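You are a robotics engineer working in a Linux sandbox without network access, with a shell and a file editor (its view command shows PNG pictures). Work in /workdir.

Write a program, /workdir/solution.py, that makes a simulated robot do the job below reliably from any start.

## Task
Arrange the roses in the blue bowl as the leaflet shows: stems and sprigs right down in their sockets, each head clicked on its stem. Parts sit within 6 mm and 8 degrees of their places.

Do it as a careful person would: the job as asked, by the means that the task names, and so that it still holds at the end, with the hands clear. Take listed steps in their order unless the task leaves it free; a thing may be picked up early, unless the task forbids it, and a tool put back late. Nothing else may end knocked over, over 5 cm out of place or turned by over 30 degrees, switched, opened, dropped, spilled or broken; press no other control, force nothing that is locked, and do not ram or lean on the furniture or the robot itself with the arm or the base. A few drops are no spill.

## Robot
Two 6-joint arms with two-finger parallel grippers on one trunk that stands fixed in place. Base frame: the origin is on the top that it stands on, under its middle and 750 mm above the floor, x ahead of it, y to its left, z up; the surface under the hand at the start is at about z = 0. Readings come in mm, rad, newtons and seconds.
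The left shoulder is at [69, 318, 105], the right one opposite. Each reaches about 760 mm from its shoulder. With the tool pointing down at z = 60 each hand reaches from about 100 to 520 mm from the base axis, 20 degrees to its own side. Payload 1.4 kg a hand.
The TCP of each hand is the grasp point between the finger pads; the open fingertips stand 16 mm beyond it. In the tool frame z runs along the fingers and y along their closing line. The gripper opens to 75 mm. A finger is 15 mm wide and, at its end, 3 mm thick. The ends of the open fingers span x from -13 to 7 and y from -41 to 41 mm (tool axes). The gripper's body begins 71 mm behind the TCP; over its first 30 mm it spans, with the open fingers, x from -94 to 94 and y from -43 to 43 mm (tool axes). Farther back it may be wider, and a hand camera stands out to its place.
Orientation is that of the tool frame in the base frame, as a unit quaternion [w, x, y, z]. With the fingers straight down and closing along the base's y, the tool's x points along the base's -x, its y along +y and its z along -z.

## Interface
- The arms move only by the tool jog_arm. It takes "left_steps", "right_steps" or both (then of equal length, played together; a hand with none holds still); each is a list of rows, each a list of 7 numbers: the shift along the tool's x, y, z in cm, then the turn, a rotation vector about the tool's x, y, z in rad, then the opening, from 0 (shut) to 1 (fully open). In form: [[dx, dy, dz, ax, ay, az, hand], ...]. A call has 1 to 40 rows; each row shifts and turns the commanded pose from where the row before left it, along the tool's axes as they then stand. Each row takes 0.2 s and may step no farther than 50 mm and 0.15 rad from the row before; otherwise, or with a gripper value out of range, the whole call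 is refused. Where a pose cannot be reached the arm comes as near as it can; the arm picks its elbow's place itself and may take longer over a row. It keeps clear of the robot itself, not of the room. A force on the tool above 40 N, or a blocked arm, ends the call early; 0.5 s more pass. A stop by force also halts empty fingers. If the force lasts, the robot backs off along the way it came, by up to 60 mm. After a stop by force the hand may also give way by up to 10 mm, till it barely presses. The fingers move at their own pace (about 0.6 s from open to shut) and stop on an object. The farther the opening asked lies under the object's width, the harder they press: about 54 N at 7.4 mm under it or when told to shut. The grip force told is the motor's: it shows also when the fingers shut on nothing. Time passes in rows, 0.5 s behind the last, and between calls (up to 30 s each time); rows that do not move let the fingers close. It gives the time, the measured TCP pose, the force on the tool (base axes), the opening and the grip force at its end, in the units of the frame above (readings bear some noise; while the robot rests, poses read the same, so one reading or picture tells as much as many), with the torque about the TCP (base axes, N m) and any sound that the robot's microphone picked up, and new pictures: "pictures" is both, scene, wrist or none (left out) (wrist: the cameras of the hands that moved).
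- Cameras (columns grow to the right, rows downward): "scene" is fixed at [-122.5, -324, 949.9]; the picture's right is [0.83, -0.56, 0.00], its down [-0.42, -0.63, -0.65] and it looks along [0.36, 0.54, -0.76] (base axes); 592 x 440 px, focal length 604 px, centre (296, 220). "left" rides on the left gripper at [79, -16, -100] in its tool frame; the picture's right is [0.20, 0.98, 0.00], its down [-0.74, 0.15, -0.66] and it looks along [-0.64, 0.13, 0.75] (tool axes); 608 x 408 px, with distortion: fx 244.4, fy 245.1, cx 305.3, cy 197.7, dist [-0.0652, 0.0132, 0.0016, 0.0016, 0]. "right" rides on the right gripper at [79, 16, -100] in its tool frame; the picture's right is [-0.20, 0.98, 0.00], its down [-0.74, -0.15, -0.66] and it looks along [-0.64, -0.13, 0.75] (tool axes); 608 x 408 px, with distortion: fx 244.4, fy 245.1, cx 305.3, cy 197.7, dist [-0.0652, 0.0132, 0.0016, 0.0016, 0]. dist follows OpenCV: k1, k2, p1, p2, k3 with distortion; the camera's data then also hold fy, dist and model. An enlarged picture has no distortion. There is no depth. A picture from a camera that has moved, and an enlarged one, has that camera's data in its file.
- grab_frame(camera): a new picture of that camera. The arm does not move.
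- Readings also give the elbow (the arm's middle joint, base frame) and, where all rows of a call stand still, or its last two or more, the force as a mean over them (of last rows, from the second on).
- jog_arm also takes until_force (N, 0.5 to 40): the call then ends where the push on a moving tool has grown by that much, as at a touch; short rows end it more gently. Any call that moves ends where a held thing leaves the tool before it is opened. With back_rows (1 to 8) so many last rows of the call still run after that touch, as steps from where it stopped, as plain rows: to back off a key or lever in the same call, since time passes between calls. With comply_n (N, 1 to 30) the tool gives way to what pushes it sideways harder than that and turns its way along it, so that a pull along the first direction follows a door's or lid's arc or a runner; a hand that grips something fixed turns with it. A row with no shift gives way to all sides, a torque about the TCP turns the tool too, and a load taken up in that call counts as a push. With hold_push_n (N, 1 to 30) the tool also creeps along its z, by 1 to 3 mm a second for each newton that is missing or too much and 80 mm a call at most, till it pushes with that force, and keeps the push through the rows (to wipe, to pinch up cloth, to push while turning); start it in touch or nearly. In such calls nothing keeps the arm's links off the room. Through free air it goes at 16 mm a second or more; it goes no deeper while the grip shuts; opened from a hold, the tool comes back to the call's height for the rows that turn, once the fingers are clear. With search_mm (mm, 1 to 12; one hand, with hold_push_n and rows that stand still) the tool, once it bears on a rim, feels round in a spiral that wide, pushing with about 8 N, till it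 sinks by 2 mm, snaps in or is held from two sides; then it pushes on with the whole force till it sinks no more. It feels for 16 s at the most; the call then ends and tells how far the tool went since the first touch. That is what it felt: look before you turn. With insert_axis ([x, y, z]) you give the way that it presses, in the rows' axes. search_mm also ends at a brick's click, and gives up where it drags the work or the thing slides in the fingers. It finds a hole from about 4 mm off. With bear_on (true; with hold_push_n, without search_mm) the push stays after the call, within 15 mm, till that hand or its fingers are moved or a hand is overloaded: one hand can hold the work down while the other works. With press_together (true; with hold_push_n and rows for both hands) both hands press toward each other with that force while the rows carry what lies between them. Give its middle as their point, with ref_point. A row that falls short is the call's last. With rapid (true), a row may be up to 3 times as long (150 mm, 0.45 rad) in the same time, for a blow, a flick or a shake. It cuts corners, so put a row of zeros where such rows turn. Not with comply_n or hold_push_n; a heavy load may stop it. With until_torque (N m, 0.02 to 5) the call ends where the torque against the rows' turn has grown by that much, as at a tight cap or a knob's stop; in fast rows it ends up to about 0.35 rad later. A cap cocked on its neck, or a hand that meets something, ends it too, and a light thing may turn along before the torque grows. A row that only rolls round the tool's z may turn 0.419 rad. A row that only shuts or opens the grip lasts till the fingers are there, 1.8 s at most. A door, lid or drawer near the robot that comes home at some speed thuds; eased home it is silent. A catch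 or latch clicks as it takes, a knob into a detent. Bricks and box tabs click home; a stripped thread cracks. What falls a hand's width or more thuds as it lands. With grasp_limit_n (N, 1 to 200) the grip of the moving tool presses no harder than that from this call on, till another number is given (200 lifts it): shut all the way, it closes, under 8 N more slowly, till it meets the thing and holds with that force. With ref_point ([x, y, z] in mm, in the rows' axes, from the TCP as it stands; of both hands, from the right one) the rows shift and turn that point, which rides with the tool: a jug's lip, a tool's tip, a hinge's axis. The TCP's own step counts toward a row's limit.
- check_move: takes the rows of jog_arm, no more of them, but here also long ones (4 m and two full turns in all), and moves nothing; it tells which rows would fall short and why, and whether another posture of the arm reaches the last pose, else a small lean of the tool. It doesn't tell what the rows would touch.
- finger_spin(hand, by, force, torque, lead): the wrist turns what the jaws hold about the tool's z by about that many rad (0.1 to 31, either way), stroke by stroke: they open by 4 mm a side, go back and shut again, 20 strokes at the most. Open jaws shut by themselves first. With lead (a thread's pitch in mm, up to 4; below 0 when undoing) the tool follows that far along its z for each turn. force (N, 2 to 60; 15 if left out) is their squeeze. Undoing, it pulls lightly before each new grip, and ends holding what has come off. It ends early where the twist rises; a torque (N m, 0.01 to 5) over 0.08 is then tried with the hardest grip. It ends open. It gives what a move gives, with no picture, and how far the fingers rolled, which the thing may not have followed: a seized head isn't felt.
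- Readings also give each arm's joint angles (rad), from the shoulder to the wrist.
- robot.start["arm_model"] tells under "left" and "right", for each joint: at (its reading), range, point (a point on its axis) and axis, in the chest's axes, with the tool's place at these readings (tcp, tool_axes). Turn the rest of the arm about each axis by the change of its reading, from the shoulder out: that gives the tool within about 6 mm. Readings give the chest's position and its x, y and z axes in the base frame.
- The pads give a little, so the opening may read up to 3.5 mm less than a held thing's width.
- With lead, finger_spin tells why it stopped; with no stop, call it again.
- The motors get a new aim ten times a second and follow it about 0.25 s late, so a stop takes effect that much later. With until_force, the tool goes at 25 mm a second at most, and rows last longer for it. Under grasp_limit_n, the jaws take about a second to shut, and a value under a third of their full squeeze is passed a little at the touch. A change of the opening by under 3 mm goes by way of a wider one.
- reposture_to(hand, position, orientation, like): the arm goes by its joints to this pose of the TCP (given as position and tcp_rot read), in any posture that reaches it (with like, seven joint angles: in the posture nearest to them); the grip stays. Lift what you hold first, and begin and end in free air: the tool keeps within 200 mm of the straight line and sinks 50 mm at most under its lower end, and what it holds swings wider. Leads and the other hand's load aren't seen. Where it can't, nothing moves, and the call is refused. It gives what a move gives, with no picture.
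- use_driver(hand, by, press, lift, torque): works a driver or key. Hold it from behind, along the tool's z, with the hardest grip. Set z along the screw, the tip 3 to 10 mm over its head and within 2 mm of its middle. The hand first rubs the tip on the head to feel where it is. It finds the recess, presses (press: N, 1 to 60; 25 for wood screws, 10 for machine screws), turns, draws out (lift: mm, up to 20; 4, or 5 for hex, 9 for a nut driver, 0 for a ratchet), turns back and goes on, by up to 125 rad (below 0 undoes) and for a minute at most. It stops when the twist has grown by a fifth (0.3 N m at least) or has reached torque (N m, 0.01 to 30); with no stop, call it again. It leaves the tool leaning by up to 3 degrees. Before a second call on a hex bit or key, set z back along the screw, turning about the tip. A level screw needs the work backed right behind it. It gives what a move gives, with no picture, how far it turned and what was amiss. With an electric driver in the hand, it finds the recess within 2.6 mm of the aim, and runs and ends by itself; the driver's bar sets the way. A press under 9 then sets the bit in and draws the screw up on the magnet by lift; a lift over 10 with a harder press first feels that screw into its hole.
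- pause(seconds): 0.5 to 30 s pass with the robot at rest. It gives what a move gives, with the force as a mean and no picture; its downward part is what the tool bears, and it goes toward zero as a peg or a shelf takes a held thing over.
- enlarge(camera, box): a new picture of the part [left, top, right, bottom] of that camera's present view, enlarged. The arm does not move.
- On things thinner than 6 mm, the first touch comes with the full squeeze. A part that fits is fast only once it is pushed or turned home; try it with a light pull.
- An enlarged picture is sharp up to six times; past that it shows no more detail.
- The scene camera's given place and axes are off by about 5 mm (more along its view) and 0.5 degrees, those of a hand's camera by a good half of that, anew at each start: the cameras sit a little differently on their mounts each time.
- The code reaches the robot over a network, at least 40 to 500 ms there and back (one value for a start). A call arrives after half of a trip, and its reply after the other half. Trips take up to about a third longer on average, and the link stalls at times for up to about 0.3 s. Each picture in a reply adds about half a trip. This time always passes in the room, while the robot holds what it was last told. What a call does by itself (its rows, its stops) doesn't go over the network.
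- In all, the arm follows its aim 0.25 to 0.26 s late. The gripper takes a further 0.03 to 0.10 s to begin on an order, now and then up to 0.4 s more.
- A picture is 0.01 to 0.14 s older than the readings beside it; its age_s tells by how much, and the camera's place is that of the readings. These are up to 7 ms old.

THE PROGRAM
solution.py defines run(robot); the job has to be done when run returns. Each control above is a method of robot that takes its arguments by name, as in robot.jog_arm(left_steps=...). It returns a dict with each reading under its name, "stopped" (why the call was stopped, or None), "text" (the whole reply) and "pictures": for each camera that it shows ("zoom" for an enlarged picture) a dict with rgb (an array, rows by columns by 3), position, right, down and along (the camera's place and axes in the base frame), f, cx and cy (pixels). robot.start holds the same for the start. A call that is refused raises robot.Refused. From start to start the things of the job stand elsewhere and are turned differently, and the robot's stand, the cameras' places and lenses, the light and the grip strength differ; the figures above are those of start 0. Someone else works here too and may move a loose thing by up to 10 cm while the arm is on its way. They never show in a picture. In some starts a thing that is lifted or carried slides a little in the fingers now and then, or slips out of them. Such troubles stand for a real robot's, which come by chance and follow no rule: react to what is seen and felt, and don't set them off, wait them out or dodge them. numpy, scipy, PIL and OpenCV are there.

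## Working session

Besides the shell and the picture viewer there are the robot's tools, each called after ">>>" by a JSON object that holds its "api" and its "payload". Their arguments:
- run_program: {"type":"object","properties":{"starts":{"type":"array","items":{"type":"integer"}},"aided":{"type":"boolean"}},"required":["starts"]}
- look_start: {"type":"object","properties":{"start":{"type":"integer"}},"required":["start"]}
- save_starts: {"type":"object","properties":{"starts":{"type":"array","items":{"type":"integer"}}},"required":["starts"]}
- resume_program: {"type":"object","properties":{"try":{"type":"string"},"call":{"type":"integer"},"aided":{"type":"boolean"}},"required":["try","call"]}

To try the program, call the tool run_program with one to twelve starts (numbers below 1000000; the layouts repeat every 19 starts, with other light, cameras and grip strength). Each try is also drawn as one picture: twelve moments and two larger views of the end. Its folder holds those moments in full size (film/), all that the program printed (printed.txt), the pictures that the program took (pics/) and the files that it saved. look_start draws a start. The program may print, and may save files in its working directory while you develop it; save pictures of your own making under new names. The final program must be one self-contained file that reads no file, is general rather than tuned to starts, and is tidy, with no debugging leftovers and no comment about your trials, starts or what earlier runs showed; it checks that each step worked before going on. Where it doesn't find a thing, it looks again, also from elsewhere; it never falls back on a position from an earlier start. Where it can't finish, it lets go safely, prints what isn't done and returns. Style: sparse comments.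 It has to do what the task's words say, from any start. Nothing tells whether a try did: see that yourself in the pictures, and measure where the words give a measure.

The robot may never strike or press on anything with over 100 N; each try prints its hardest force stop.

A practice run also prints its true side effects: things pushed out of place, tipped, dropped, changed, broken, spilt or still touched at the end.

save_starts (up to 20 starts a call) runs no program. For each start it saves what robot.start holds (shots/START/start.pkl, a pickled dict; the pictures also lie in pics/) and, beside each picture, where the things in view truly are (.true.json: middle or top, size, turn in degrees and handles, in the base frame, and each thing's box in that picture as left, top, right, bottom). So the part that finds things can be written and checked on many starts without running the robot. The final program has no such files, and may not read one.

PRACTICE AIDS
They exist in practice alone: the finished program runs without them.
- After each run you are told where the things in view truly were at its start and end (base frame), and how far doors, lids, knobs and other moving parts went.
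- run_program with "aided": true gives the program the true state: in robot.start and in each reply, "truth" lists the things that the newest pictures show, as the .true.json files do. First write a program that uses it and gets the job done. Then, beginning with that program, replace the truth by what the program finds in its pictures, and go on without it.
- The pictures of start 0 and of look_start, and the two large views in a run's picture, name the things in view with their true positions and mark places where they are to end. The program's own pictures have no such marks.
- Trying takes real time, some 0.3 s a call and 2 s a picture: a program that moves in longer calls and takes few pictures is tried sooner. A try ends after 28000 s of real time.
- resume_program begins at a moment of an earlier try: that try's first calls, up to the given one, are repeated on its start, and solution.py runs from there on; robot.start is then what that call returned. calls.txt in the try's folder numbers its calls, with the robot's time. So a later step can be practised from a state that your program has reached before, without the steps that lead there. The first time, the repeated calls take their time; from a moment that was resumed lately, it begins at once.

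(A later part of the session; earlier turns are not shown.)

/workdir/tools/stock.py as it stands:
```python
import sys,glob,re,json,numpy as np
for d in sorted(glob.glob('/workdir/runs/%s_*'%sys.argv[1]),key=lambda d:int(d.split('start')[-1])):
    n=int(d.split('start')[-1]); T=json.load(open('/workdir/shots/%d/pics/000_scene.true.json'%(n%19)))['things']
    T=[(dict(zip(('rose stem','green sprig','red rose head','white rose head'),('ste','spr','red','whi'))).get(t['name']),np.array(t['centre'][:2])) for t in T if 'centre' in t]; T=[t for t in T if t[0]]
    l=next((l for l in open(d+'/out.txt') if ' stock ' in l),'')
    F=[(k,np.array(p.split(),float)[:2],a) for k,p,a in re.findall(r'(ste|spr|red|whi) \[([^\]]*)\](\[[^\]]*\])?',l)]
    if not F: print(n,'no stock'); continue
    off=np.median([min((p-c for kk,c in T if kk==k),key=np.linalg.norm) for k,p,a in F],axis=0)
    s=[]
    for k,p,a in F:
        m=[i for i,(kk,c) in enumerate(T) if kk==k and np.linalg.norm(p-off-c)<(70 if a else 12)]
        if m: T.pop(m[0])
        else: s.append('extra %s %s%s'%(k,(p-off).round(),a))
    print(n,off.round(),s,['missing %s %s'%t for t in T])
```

>>> {"api": "run_program", "payload": {"starts": [44,46,28,42,39,29,30,31]}}

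```text
start 44: the simulator could not run this start; take another

start 46: the program ran to its end; ended at 1932 s after 1183 calls; force stops 0; side effects: none; picture: runs/013_start46/film.png
truly, at the start (base frame, mm): rose stem middle [242.0, 361.0, 69.0], turned -90.0 degrees; rose stem middle [294.0, 361.0, 69.0], turned -90.0 degrees; green sprig middle [508.0, 289.0, 16.0], turned 133.0 degrees; rose stem middle [346.0, 361.0, 69.0], turned -90.0 degrees; rose stem middle [398.0, 361.0, 69.0], turned -90.0 degrees; green sprig middle [427.0, 299.0, 68.0], turned -90.0 degrees; rose stem middle [450.0, 361.0, 69.0], turned -90.0 degrees; rose stem middle [502.0, 361.0, 69.0], turned -90.0 degrees; green sprig middle [422.0, 126.0, 68.0], turned -90.0 degrees; red rose head middle [251.0, 88.0, 30.0], turned 4.0 degrees; white rose head middle [330.0, 54.0, 30.0], turned -50.0 degrees; red rose head middle [496.0, 54.0, 30.0], turned -10.0 degrees; white rose head middle [413.0, 54.0, 30.0], turned 30.0 degrees; red rose head middle [496.0, 137.0, 30.0], turned 70.0 degrees; white rose head middle [496.0, 220.0, 30.0], turned 110.0 degrees; red cloth napkin middle [305.0, 558.0, 20.0], its own corners [[343.0, 545.0, 1.0], [339.0, 443.0, 1.0], [367.0, 500.0, 24.0], [301.0, 664.0, 1.0]], 20% lying open
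truly, at the end (base frame, mm): rose stem middle [343.0, 194.0, 128.0], turned -91.0 degrees; rose stem middle [363.0, 145.0, 120.0], turned -128.0 degrees; green sprig middle [508.0, 289.0, 17.0], turned 133.0 degrees; rose stem middle [261.0, 171.0, 120.0], turned 154.0 degrees; rose stem middle [314.0, 162.0, 128.0], turned -157.0 degrees; green sprig middle [274.0, 231.0, 120.0], turned -49.0 degrees; rose stem middle [334.0, 245.0, 120.0], turned -103.0 degrees; rose stem middle [301.0, 204.0, 128.0], turned -149.0 degrees; green sprig middle [304.0, 126.0, 120.0], turned -149.0 degrees; red rose head middle [288.0, 216.0, 199.0], turned -61.0 degrees; white rose head middle [343.0, 283.0, 182.0], turned -67.0 degrees; red rose head middle [360.0, 199.0, 199.0], turned -11.0 degrees; white rose head middle [391.0, 118.0, 182.0], turned 79.0 degrees; red rose head middle [310.0, 145.0, 199.0], turned 156.0 degrees; white rose head middle [223.0, 161.0, 182.0], turned -58.0 degrees; red cloth napkin middle [305.0, 558.0, 20.0], its own corners [[343.0, 545.0, 1.0], [339.0, 443.0, 1.0], [367.0, 500.0, 24.0], [301.0, 664.0, 1.0]], 20% lying open
no sprig is within reach
no sprig is within reach
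no sprig is within reach
no sprig is within reach
no sprig is within reach
something is in the way of the left hand
no sprig is within reach
no sprig is within reach
the white head does not go home
the white head does not come to lie over its seat
Not done: a sprig for a green socket
Not done: a sprig for a green socket

start 28: the program ran to its end; ended at 1682 s after 911 calls; force stops 0; side effects: none; picture: runs/013_start28/film.png
truly, at the start (base frame, mm): rose stem middle [192.0, 361.0, 69.0], turned -90.0 degrees; rose stem middle [244.0, 361.0, 69.0], turned -90.0 degrees; green sprig middle [447.0, 292.0, 68.0], turned -90.0 degrees; rose stem middle [296.0, 361.0, 69.0], turned -90.0 degrees; rose stem middle [348.0, 361.0, 69.0], turned -90.0 degrees; green sprig middle [377.0, 299.0, 68.0], turned -90.0 degrees; rose stem middle [400.0, 361.0, 69.0], turned -90.0 degrees; rose stem middle [452.0, 361.0, 69.0], turned -90.0 degrees; green sprig middle [372.0, 126.0, 68.0], turned -90.0 degrees; red rose head middle [88.0, 125.0, 22.0], turned 144.0 degrees; white rose head middle [280.0, 54.0, 30.0], turned -50.0 degrees; red rose head middle [446.0, 54.0, 30.0], turned -10.0 degrees; white rose head middle [363.0, 54.0, 30.0], turned 30.0 degrees; red rose head middle [456.0, 124.0, 30.0], turned 98.0 degrees; white rose head middle [446.0, 220.0, 30.0], turned 110.0 degrees; red cloth napkin middle [255.0, 558.0, 20.0], its own corners [[293.0, 545.0, 1.0], [289.0, 443.0, 1.0], [317.0, 500.0, 24.0], [251.0, 664.0, 1.0]], 20% lying open
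truly, at the end (base frame, mm): rose stem middle [256.0, 182.0, 128.0], turned 147.0 degrees; rose stem middle [292.0, 206.0, 128.0], turned -103.0 degrees; green sprig middle [330.0, 209.0, 120.0], turned -74.0 degrees; rose stem middle [254.0, 226.0, 128.0], turned -64.0 degrees; rose stem middle [301.0, 155.0, 120.0], turned -127.0 degrees; green sprig middle [241.0, 148.0, 120.0], turned 173.0 degrees; rose stem middle [294.0, 258.0, 120.0], turned -158.0 degrees; rose stem middle [208.0, 201.0, 120.0], turned 159.0 degrees; green sprig middle [232.0, 256.0, 120.0], turned -92.0 degrees; red rose head middle [310.0, 208.0, 199.0], turned 134.0 degrees; white rose head middle [312.0, 293.0, 182.0], turned -52.0 degrees; red rose head middle [245.0, 241.0, 199.0], turned -23.0 degrees; white rose head middle [322.0, 122.0, 182.0], turned -13.0 degrees; red rose head middle [248.0, 166.0, 199.0], turned 29.0 degrees; white rose head middle [169.0, 199.0, 183.0], turned -88.0 degrees; red cloth napkin middle [255.0, 558.0, 20.0], its own corners [[293.0, 545.0, 1.0], [289.0, 443.0, 1.0], [317.0, 500.0, 24.0], [251.0, 664.0, 1.0]], 20% lying open
the left arm cannot reach along the way
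the white head does not go home
no sprig is to be seen
the sprig is not where it was
the sprig is not where it was

start 42: the program ran to its end; ended at 1531 s after 836 calls; force stops 0; side effects: none; picture: runs/013_start42/film.png
truly, at the start (base frame, mm): rose stem middle [242.0, 411.0, 69.0], turned -90.0 degrees; rose stem middle [294.0, 411.0, 69.0], turned -90.0 degrees; green sprig middle [497.0, 342.0, 68.0], turned -90.0 degrees; rose stem middle [346.0, 411.0, 69.0], turned -90.0 degrees; rose stem middle [398.0, 411.0, 69.0], turned -90.0 degrees; green sprig middle [427.0, 349.0, 68.0], turned -90.0 degrees; rose stem middle [450.0, 411.0, 69.0], turned -90.0 degrees; rose stem middle [502.0, 411.0, 69.0], turned -90.0 degrees; green sprig middle [422.0, 176.0, 68.0], turned -90.0 degrees; red rose head middle [191.0, 109.0, 17.0], turned 78.0 degrees; white rose head middle [330.0, 104.0, 30.0], turned -50.0 degrees; red rose head middle [496.0, 104.0, 30.0], turned -10.0 degrees; white rose head middle [413.0, 104.0, 30.0], turned 30.0 degrees; red rose head middle [496.0, 187.0, 30.0], turned 70.0 degrees; white rose head middle [496.0, 270.0, 30.0], turned 110.0 degrees; red cloth napkin middle [305.0, 608.0, 20.0], its own corners [[343.0, 595.0, 1.0], [339.0, 493.0, 1.0], [367.0, 550.0, 24.0], [301.0, 714.0, 1.0]], 20% lying open
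truly, at the end (base frame, mm): rose stem middle [257.0, 256.0, 120.0], turned -139.0 degrees; rose stem middle [304.0, 235.0, 128.0], turned -128.0 degrees; green sprig middle [380.0, 256.0, 120.0], turned -71.0 degrees; rose stem middle [347.0, 308.0, 120.0], turned -73.0 degrees; rose stem middle [342.0, 256.0, 128.0], turned -105.0 degrees; green sprig middle [286.0, 310.0, 120.0], turned -43.0 degrees; rose stem middle [348.0, 204.0, 120.0], turned -169.0 degrees; rose stem middle [305.0, 277.0, 128.0], turned -82.0 degrees; green sprig middle [286.0, 202.0, 120.0], turned -119.0 degrees; red rose head middle [295.0, 293.0, 199.0], turned -107.0 degrees; white rose head middle [366.0, 342.0, 182.0], turned -84.0 degrees; red rose head middle [360.0, 256.0, 199.0], turned 6.0 degrees; white rose head middle [368.0, 171.0, 182.0], turned 2.0 degrees; red rose head middle [295.0, 219.0, 199.0], turned 135.0 degrees; white rose head middle [218.0, 255.0, 182.0], turned -174.0 degrees; red cloth napkin middle [305.0, 608.0, 20.0], its own corners [[343.0, 595.0, 1.0], [339.0, 493.0, 1.0], [367.0, 550.0, 24.0], [301.0, 714.0, 1.0]], 20% lying open
the sprig is not where it was
no sprig is within reach
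no sprig is to be seen
the sprig is not where it was

start 39: the program ran to its end; ended at 1089 s after 619 calls; force stops 0; side effects: none; picture: runs/013_start39/film.png
truly, at the start (base frame, mm): rose stem middle [242.0, 411.0, 69.0], turned -90.0 degrees; rose stem middle [294.0, 411.0, 69.0], turned -90.0 degrees; green sprig middle [497.0, 342.0, 68.0], turned -90.0 degrees; rose stem middle [346.0, 411.0, 69.0], turned -90.0 degrees; rose stem middle [398.0, 411.0, 69.0], turned -90.0 degrees; green sprig middle [427.0, 349.0, 68.0], turned -90.0 degrees; rose stem middle [450.0, 411.0, 69.0], turned -90.0 degrees; rose stem middle [502.0, 411.0, 69.0], turned -90.0 degrees; green sprig middle [422.0, 176.0, 68.0], turned -90.0 degrees; red rose head middle [156.0, 151.0, 22.0], turned 162.0 degrees; white rose head middle [330.0, 104.0, 30.0], turned -50.0 degrees; red rose head middle [496.0, 104.0, 30.0], turned -10.0 degrees; white rose head middle [413.0, 104.0, 30.0], turned 30.0 degrees; red rose head middle [496.0, 187.0, 30.0], turned 70.0 degrees; white rose head middle [482.0, 285.0, 30.0], turned 11.0 degrees; red cloth napkin middle [305.0, 608.0, 20.0], its own corners [[343.0, 595.0, 1.0], [339.0, 493.0, 1.0], [367.0, 550.0, 24.0], [301.0, 714.0, 1.0]], 20% lying open
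truly, at the end (base frame, mm): rose stem middle [258.0, 255.0, 120.0], turned -151.0 degrees; rose stem middle [342.0, 256.0, 128.0], turned -91.0 degrees; green sprig middle [380.0, 256.0, 120.0], turned -71.0 degrees; rose stem middle [305.0, 278.0, 128.0], turned -105.0 degrees; rose stem middle [305.0, 235.0, 128.0], turned -128.0 degrees; green sprig middle [286.0, 310.0, 120.0], turned -65.0 degrees; rose stem middle [347.0, 308.0, 120.0], turned -142.0 degrees; rose stem middle [347.0, 204.0, 120.0], turned -124.0 degrees; green sprig middle [286.0, 202.0, 120.0], turned -97.0 degrees; red rose head middle [295.0, 219.0, 199.0], turned 164.0 degrees; white rose head middle [366.0, 342.0, 182.0], turned -83.0 degrees; red rose head middle [360.0, 256.0, 199.0], turned -72.0 degrees; white rose head middle [367.0, 170.0, 182.0], turned 12.0 degrees; red rose head middle [296.0, 293.0, 199.0], turned 23.0 degrees; white rose head middle [219.0, 255.0, 183.0], turned -69.0 degrees; red cloth napkin middle [305.0, 608.0, 20.0], its own corners [[343.0, 595.0, 1.0], [339.0, 493.0, 1.0], [367.0, 550.0, 24.0], [301.0, 714.0, 1.0]], 20% lying open
the sprig is not where it was

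start 29: the program ran to its end; ended at 1850 s after 1084 calls; force stops 0; side effects: none; picture: runs/013_start29/film.png
truly, at the start (base frame, mm): rose stem middle [242.0, 361.0, 69.0], turned -90.0 degrees; rose stem middle [294.0, 361.0, 69.0], turned -90.0 degrees; green sprig middle [497.0, 292.0, 68.0], turned -90.0 degrees; rose stem middle [346.0, 361.0, 69.0], turned -90.0 degrees; rose stem middle [398.0, 361.0, 69.0], turned -90.0 degrees; green sprig middle [427.0, 299.0, 68.0], turned -90.0 degrees; rose stem middle [450.0, 361.0, 69.0], turned -90.0 degrees; rose stem middle [502.0, 361.0, 69.0], turned -90.0 degrees; green sprig middle [422.0, 126.0, 68.0], turned -90.0 degrees; red rose head middle [150.0, 94.0, 22.0], turned 66.0 degrees; white rose head middle [330.0, 54.0, 30.0], turned -50.0 degrees; red rose head middle [496.0, 54.0, 30.0], turned -10.0 degrees; white rose head middle [413.0, 54.0, 30.0], turned 30.0 degrees; red rose head middle [496.0, 137.0, 30.0], turned 70.0 degrees; white rose head middle [496.0, 220.0, 30.0], turned 110.0 degrees; red cloth napkin middle [305.0, 558.0, 20.0], its own corners [[343.0, 545.0, 1.0], [339.0, 443.0, 1.0], [367.0, 500.0, 24.0], [301.0, 664.0, 1.0]], 20% lying open
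truly, at the end (base frame, mm): rose stem middle [342.0, 206.0, 128.0], turned -104.0 degrees; rose stem middle [305.0, 228.0, 128.0], turned -67.0 degrees; green sprig middle [497.0, 291.0, 68.0], turned -90.0 degrees; rose stem middle [258.0, 206.0, 120.0], turned 171.0 degrees; rose stem middle [305.0, 184.0, 128.0], turned -165.0 degrees; green sprig middle [286.0, 260.0, 120.0], turned -68.0 degrees; rose stem middle [348.0, 258.0, 120.0], turned -129.0 degrees; rose stem middle [348.0, 154.0, 120.0], turned 162.0 degrees; green sprig middle [286.0, 152.0, 120.0], turned -125.0 degrees; red rose head middle [360.0, 206.0, 199.0], turned 61.0 degrees; white rose head middle [368.0, 121.0, 182.0], turned -105.0 degrees; red rose head middle [297.0, 244.0, 199.0], turned -43.0 degrees; white rose head middle [368.0, 291.0, 182.0], turned -5.0 degrees; red rose head middle [296.0, 169.0, 199.0], turned 140.0 degrees; white rose head middle [219.0, 206.0, 183.0], turned -48.0 degrees; red cloth napkin middle [305.0, 558.0, 20.0], its own corners [[343.0, 545.0, 1.0], [339.0, 443.0, 1.0], [367.0, 500.0, 24.0], [301.0, 664.0, 1.0]], 20% lying open
the sprig is not where it was
the sprig is not where it was
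the sprig is not where it was
the sprig is not where it was
no sprig is to be seen
the sprig is not where it was
the sprig is not where it was
the sprig is not where it was
the sprig is not where it was
the sprig is not where it was
Not done: a sprig for a green socket
Not done: a sprig for a green socket

start 30: the program ran to its end; ended at 2652 s after 1844 calls; force stops 0; side effects: tea tray was pushed out of place; picture: runs/013_start30/film.png
truly, at the start (base frame, mm): rose stem middle [242.0, 361.0, 69.0], turned -90.0 degrees; rose stem middle [294.0, 361.0, 69.0], turned -90.0 degrees; green sprig middle [497.0, 295.0, 68.0], turned -90.0 degrees; rose stem middle [346.0, 361.0, 69.0], turned -90.0 degrees; rose stem middle [398.0, 361.0, 69.0], turned -90.0 degrees; green sprig middle [428.0, 300.0, 68.0], turned -90.0 degrees; rose stem middle [450.0, 361.0, 69.0], turned -90.0 degrees; rose stem middle [502.0, 361.0, 69.0], turned -90.0 degrees; green sprig middle [421.0, 127.0, 68.0], turned -90.0 degrees; red rose head middle [252.0, 101.0, 30.0], turned -84.0 degrees; white rose head middle [330.0, 54.0, 30.0], turned -50.0 degrees; red rose head middle [496.0, 54.0, 30.0], turned -10.0 degrees; white rose head middle [410.0, 70.0, 30.0], turned -104.0 degrees; red rose head middle [496.0, 137.0, 30.0], turned 70.0 degrees; white rose head middle [496.0, 220.0, 30.0], turned 110.0 degrees; red cloth napkin middle [305.0, 558.0, 20.0], its own corners [[343.0, 545.0, 1.0], [339.0, 443.0, 1.0], [367.0, 500.0, 24.0], [301.0, 664.0, 1.0]], 20% lying open
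truly, at the end (base frame, mm): rose stem middle [343.0, 191.0, 128.0], turned -93.0 degrees; rose stem middle [365.0, 143.0, 120.0], turned -125.0 degrees; green sprig middle [378.0, 203.0, 120.0], turned -52.0 degrees; rose stem middle [262.0, 163.0, 120.0], turned 168.0 degrees; rose stem middle [315.0, 158.0, 128.0], turned -154.0 degrees; green sprig middle [272.0, 224.0, 120.0], turned -38.0 degrees; rose stem middle [331.0, 241.0, 120.0], turned -110.0 degrees; rose stem middle [300.0, 199.0, 128.0], turned -145.0 degrees; green sprig middle [307.0, 121.0, 120.0], turned -151.0 degrees; red rose head middle [287.0, 211.0, 199.0], turned -144.0 degrees; white rose head middle [339.0, 280.0, 182.0], turned -47.0 degrees; red rose head middle [312.0, 140.0, 199.0], turned -4.0 degrees; white rose head middle [395.0, 118.0, 182.0], turned -112.0 degrees; red rose head middle [359.0, 198.0, 199.0], turned 125.0 degrees; white rose head middle [248.0, 21.0, 36.0], turned 135.0 degrees; red cloth napkin middle [305.0, 558.0, 20.0], its own corners [[343.0, 545.0, 1.0], [339.0, 443.0, 1.0], [367.0, 500.0, 24.0], [301.0, 664.0, 1.0]], 20% lying open
the stem does not go home
the white head does not go home
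the white head does not go home
the white head does not go home
the white head does not go home
the white head does not go home
the white head does not go home
the white head does not go home
the white head does not show over its seat
no stem is to be seen
Not done: a white head for a white socket

start 31: the program ran to its end; ended at 1851 s after 1002 calls; force stops 0; side effects: none; picture: runs/013_start31/film.png
truly, at the start (base frame, mm): rose stem middle [242.0, 361.0, 69.0], turned -90.0 degrees; rose stem middle [294.0, 361.0, 69.0], turned -90.0 degrees; green sprig middle [497.0, 292.0, 68.0], turned -90.0 degrees; rose stem middle [346.0, 361.0, 69.0], turned -90.0 degrees; rose stem middle [398.0, 361.0, 69.0], turned -90.0 degrees; green sprig middle [427.0, 299.0, 68.0], turned -90.0 degrees; rose stem middle [450.0, 361.0, 69.0], turned -90.0 degrees; rose stem middle [502.0, 361.0, 69.0], turned -90.0 degrees; green sprig middle [422.0, 126.0, 68.0], turned -90.0 degrees; red rose head middle [182.0, 232.0, 22.0], turned 24.0 degrees; white rose head middle [330.0, 54.0, 30.0], turned -50.0 degrees; red rose head middle [496.0, 54.0, 30.0], turned -10.0 degrees; white rose head middle [413.0, 54.0, 30.0], turned 30.0 degrees; red rose head middle [496.0, 137.0, 30.0], turned 70.0 degrees; white rose head middle [496.0, 220.0, 30.0], turned 110.0 degrees; red cloth napkin middle [305.0, 558.0, 20.0], its own corners [[343.0, 545.0, 1.0], [339.0, 443.0, 1.0], [367.0, 500.0, 24.0], [301.0, 664.0, 1.0]], 20% lying open
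truly, at the end (base frame, mm): rose stem middle [305.0, 184.0, 128.0], turned -145.0 degrees; rose stem middle [347.0, 154.0, 120.0], turned -156.0 degrees; green sprig middle [380.0, 206.0, 120.0], turned -78.0 degrees; rose stem middle [257.0, 206.0, 120.0], turned 172.0 degrees; rose stem middle [342.0, 206.0, 128.0], turned -134.0 degrees; green sprig middle [286.0, 152.0, 120.0], turned -165.0 degrees; rose stem middle [347.0, 258.0, 120.0], turned -147.0 degrees; rose stem middle [305.0, 227.0, 128.0], turned -163.0 degrees; green sprig middle [286.0, 260.0, 120.0], turned -44.0 degrees; red rose head middle [182.0, 232.0, 22.0], turned 24.0 degrees; white rose head middle [367.0, 121.0, 183.0], turned -103.0 degrees; red rose head middle [360.0, 206.0, 199.0], turned -55.0 degrees; white rose head middle [366.0, 292.0, 182.0], turned 9.0 degrees; red rose head middle [297.0, 168.0, 199.0], turned 134.0 degrees; white rose head middle [218.0, 206.0, 183.0], turned 8.0 degrees; red cloth napkin middle [305.0, 558.0, 20.0], its own corners [[343.0, 545.0, 1.0], [339.0, 443.0, 1.0], [367.0, 500.0, 24.0], [301.0, 664.0, 1.0]], 20% lying open
the left arm cannot get there
the left arm cannot get there
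the left arm cannot get there
the left arm cannot get there
the left arm cannot get there
the left arm cannot get there
the left arm cannot get there
the left arm cannot get there
Not done: a red head for a red socket
```

```bash
cd /workdir && python3 tools/stock.py 013; for s in 29 31; do echo == $s; grep -E 'TROUBLE|stock|check|sight [^0-4]|sight -?[0-9.]+ \[' runs/013_start$s/out.txt | grep -v '  sight' | grep -B1 -A1 TROUBLE | cut -c1-330 | head -9; done
```

```text
28 [-21. -18.] [] []
29 [-6. -1.] [] []
30 [ -6. -12.] [] []
31 [-2.  9.] [] []
39 [  2. -12.] [] ['missing spr [497. 342.]']
42 [-3. -9.] [] ['missing spr [497. 342.]']
46 [ 6. -1.] [] []
== 29
[247 375s cpu34] sight [ 0.03 -0.2  -0.  ]
[275 424s cpu37] TROUBLE the sprig is not where it was
[331 510s cpu53] stock 11 spr [492 291   8]; spr [423 299   8]; spr [415 123   8]; red [144  92   2]; red [491  53   9]; red [490 136   9]; red [311 466   1]; whi [405  53  13]; whi [323  52  11]; whi [487 218  10]; whi [511  10  12][ 0.78 -0.33  0.53]
[334 528s cpu54] sight [-0.07  0.67 -0.04]
[368 590s cpu58] TROUBLE the sprig is not where it was
[423 663s cpu74] stock 10 spr [492 291   8]; spr [423 299   8]; red [144  93   1]; red [491 136   8]; red [492  52   7]; red [323 461  -7]; whi [406  53  11]; whi [325  53   9]; whi [489 220   7]; whi [513  11  10][ 0.78 -0.33  0.53]
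[426 679s cpu74] sight [ 0.4  -3.36 -0.04]
[457 733s cpu77] TROUBLE the sprig is not where it was
[513 821s cpu98] stock 9 spr [493 291   8]; red [144  93   3]; red [491 136   8]; red [492  52   8]; red [324 461  -8]; whi [323  53  11]; whi [406  53  12]; whi [488 219   8]; whi [534   0  -2]
== 31
[412 704s cpu50] check left left hand would fall short: row 3, 4, 5, 6 (row 3: the arm would meet the robot's body; short by 10.0 mm and 0.0 rad; another posture of the arm reaches the last pose) [ 0.09 -0.71  0.92  1.25  0.72  1.34] [ 0.11 -0.69  1.15  1.02  0.72  1.37]
[412 704s cpu50] TROUBLE the left arm cannot get there
[465 786s cpu65] stock 4 red [180 242   2]; whi [327  64  11]; whi [410  64  11]; whi [493 231   8]
--
[469 804s cpu66] check left left hand would fall short: row 3, 4, 5, 6 (row 3: the arm would meet the robot's body; short by 9.0 mm and 0.0 rad; another posture of the arm reaches the last pose) [ 0.09 -0.71  0.92  1.26  0.72  1.35] [ 0.11 -0.69  1.15  1.02  0.72  1.37]
[469 804s cpu66] TROUBLE the left arm cannot get there
[522 897s cpu85] stock 4 red [180 243   2]; whi [410  64  12]; whi [328  65  10]; whi [492 230   9]
--
[526 918s cpu88] check left left hand would fall short: row 3, 4, 5, 6 (row 3: the arm would meet the robot's body; short by 8.0 mm and 0.0 rad; another posture of the arm reaches the last pose) [ 0.09 -0.71  0.91  1.26  0.72  1.35] [ 0.11 -0.69  1.15  1.02  0.72  1.36]
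```

```bash
cd /workdir && for s in 46 30; do echo == $s; grep -E 'TROUBLE|reply| bowl |fix |stage|settle|put down' runs/013_start$s/out.txt | cut -c1-150 | head -48; done
```

```text
== 46
[2 0s cpu1] bowl [323.   204.48   0.  ] 0.37
[16 17s cpu2] fix left 45 True 13.85
[20 21s cpu2] fix left 18 True 3.05
[38 46s cpu5] fix right 45 True 15.73
[46 54s cpu5] fix right 9 True 3.45
[50 60s cpu6] fix right 9 True 3.82
[57 73s cpu6] fix right 9 True 6.65
[69 103s cpu20] stage 0 left 15.75 3.94
[99 148s cpu23] stage 2 left 19.98 3.81
[129 200s cpu25] stage 1 left 19.73 3.92
[158 249s cpu29] stage 5 left 6.81 3.89
[199 316s cpu32] stage 3 left 19.96 3.86
[227 360s cpu33] stage 4 left 18.30 3.66
[236 383s cpu34] fix right 0 False 0.00
[236 383s cpu35] fix right 10 False 12.60
[239 387s cpu35] fix right 0 False 0.00
[239 387s cpu35] fix right 10 False 12.06
[241 392s cpu35] settle left 1 [ 0.59  2.   -0.29]
[243 392s cpu35] fix right 0 False 0.00
[243 392s cpu36] fix right 10 False 12.06
[247 395s cpu36] fix right 0 False 0.00
[247 395s cpu36] fix right 10 False 12.06
[251 400s cpu36] fix right 0 False 0.00
[251 400s cpu37] fix right 10 False 12.06
[268 430s cpu39] stage 8 left 15.70 3.21
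[310 515s cpu45] stage 7 left 16.80 3.93
[331 547s cpu47] TROUBLE no sprig is within reach
[383 621s cpu61] TROUBLE no sprig is within reach
[431 698s cpu76] TROUBLE no sprig is within reach
[479 782s cpu93] TROUBLE no sprig is within reach
[527 860s cpu111] TROUBLE no sprig is within reach
[581 965s cpu134] settle left 1 [ 2.09 -0.5   9.36]
[581 965s cpu134] TROUBLE something is in the way of the left hand
[632 1038s cpu150] TROUBLE no sprig is within reach
[680 1119s cpu166] TROUBLE no sprig is within reach
[734 1216s cpu183] settle left 1 [ 0.11 -0.55 -2.11]
[736 1220s cpu183] stage 2 left 18.13 3.85
[764 1267s cpu186] stage 0 left 18.89 3.94
[792 1312s cpu188] stage 1 left 16.55 3.94
[818 1360s cpu191] settle right 1 [ 0.16 -0.33 -1.83]
[820 1364s cpu191] stage 5 right 19.59 3.90
[832 1382s cpu191] settle right 1 [-0.77  1.23  1.7 ]
[858 1421s cpu194] settle left 1 [-1.48  0.58 -1.33]
[860 1425s cpu194] stage 3 left 19.77 3.86
[890 1473s cpu195] settle left 1 [1.63 0.46 0.67]
[902 1489s cpu196] settle left 1 [-0.2   1.37  1.49]
[920 1518s cpu197] settle left 1 [-0.76 -1.21  1.17]
[922 1522s cpu198] stage 4 left 15.90 3.59
== 30
[2 0s cpu1] bowl [310.8  193.82   0.  ] -0.22
[16 15s cpu2] fix left 45 True 19.52
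[20 19s cpu2] fix left 18 True 7.49
[38 42s cpu5] fix right 45 True 34.81
[50 54s cpu6] fix right 9 True 3.72
[54 56s cpu6] fix right 9 True 3.24
[70 92s cpu21] stage 0 left 17.57 3.94
[75 99s cpu21] fix right 0 True 4.56
[102 138s cpu24] stage 2 left 19.98 3.81
[143 195s cpu27] stage 1 left 19.73 3.93
[149 205s cpu27] fix None 0 False 0.00
[149 205s cpu27] fix None 10 False 12.31
[172 241s cpu30] stage 5 left 6.35 3.22
[183 264s cpu31] fix right 0 True 4.05
[185 268s cpu31] settle left 1 [ 0.44 -1.18 -1.83]
[186 268s cpu31] fix right 0 True 3.22
[187 268s cpu31] fix None 0 False 0.00
[187 268s cpu31] fix None 10 False 12.06
[201 288s cpu32] settle left 1 [ 0.44 -0.35  1.99]
[215 305s cpu32] settle left 1 [-0.9  -0.37  2.39]
[219 310s cpu33] settle left 1 [-0.31  1.44 -1.4 ]
[241 336s cpu34] fix right 0 True 3.26
[244 339s cpu34] fix right 0 False 0.00
[247 342s cpu34] fix right 0 False 0.00
[250 347s cpu35] settle left 1 [-0.82 -1.45 -0.24]
[251 347s cpu35] fix right 0 False 0.00
[255 352s cpu35] fix right 0 False 0.00
[260 359s cpu35] TROUBLE the stem does not go home
[267 372s cpu36] stage 3 left 6.87 3.82
[293 412s cpu39] stage 5 left 6.37 3.90
[304 432s cpu40] settle left 1 [ 0.45 -0.95  1.37]
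[308 436s cpu40] settle left 1 [0.71 0.37 1.5 ]
[332 468s cpu41] stage 4 left 16.99 3.60
[340 485s cpu42] settle left 1 [-1.13 -1.77  0.66]
[362 516s cpu44] stage 6 left 6.96 3.97
[390 553s cpu47] stage 8 left 17.10 3.31
[406 594s cpu51] fix right 0 False 0.00
[406 594s cpu52] fix right 10 False 1.13
[410 599s cpu52] fix right 0 False 0.00
[410 599s cpu52] fix right 10 False 16.21
[418 622s cpu56] settle left 1 [0.5  1.45 0.14]
[435 644s cpu57] stage 7 left 18.75 3.89
[470 701s cpu61] stage 0 left 17.98 3.92
[500 742s cpu63] settle left 1 [ 1.98 -1.24  1.66]
[502 746s cpu63] stage 2 left 15.96 3.85
[529 786s cpu65] stage 1 left 14.68 3.93
[558 835s cpu70] stage 5 right 19.55 3.89
[566 849s cpu70] settle right 1 [-1.2   0.49  2.53]
```

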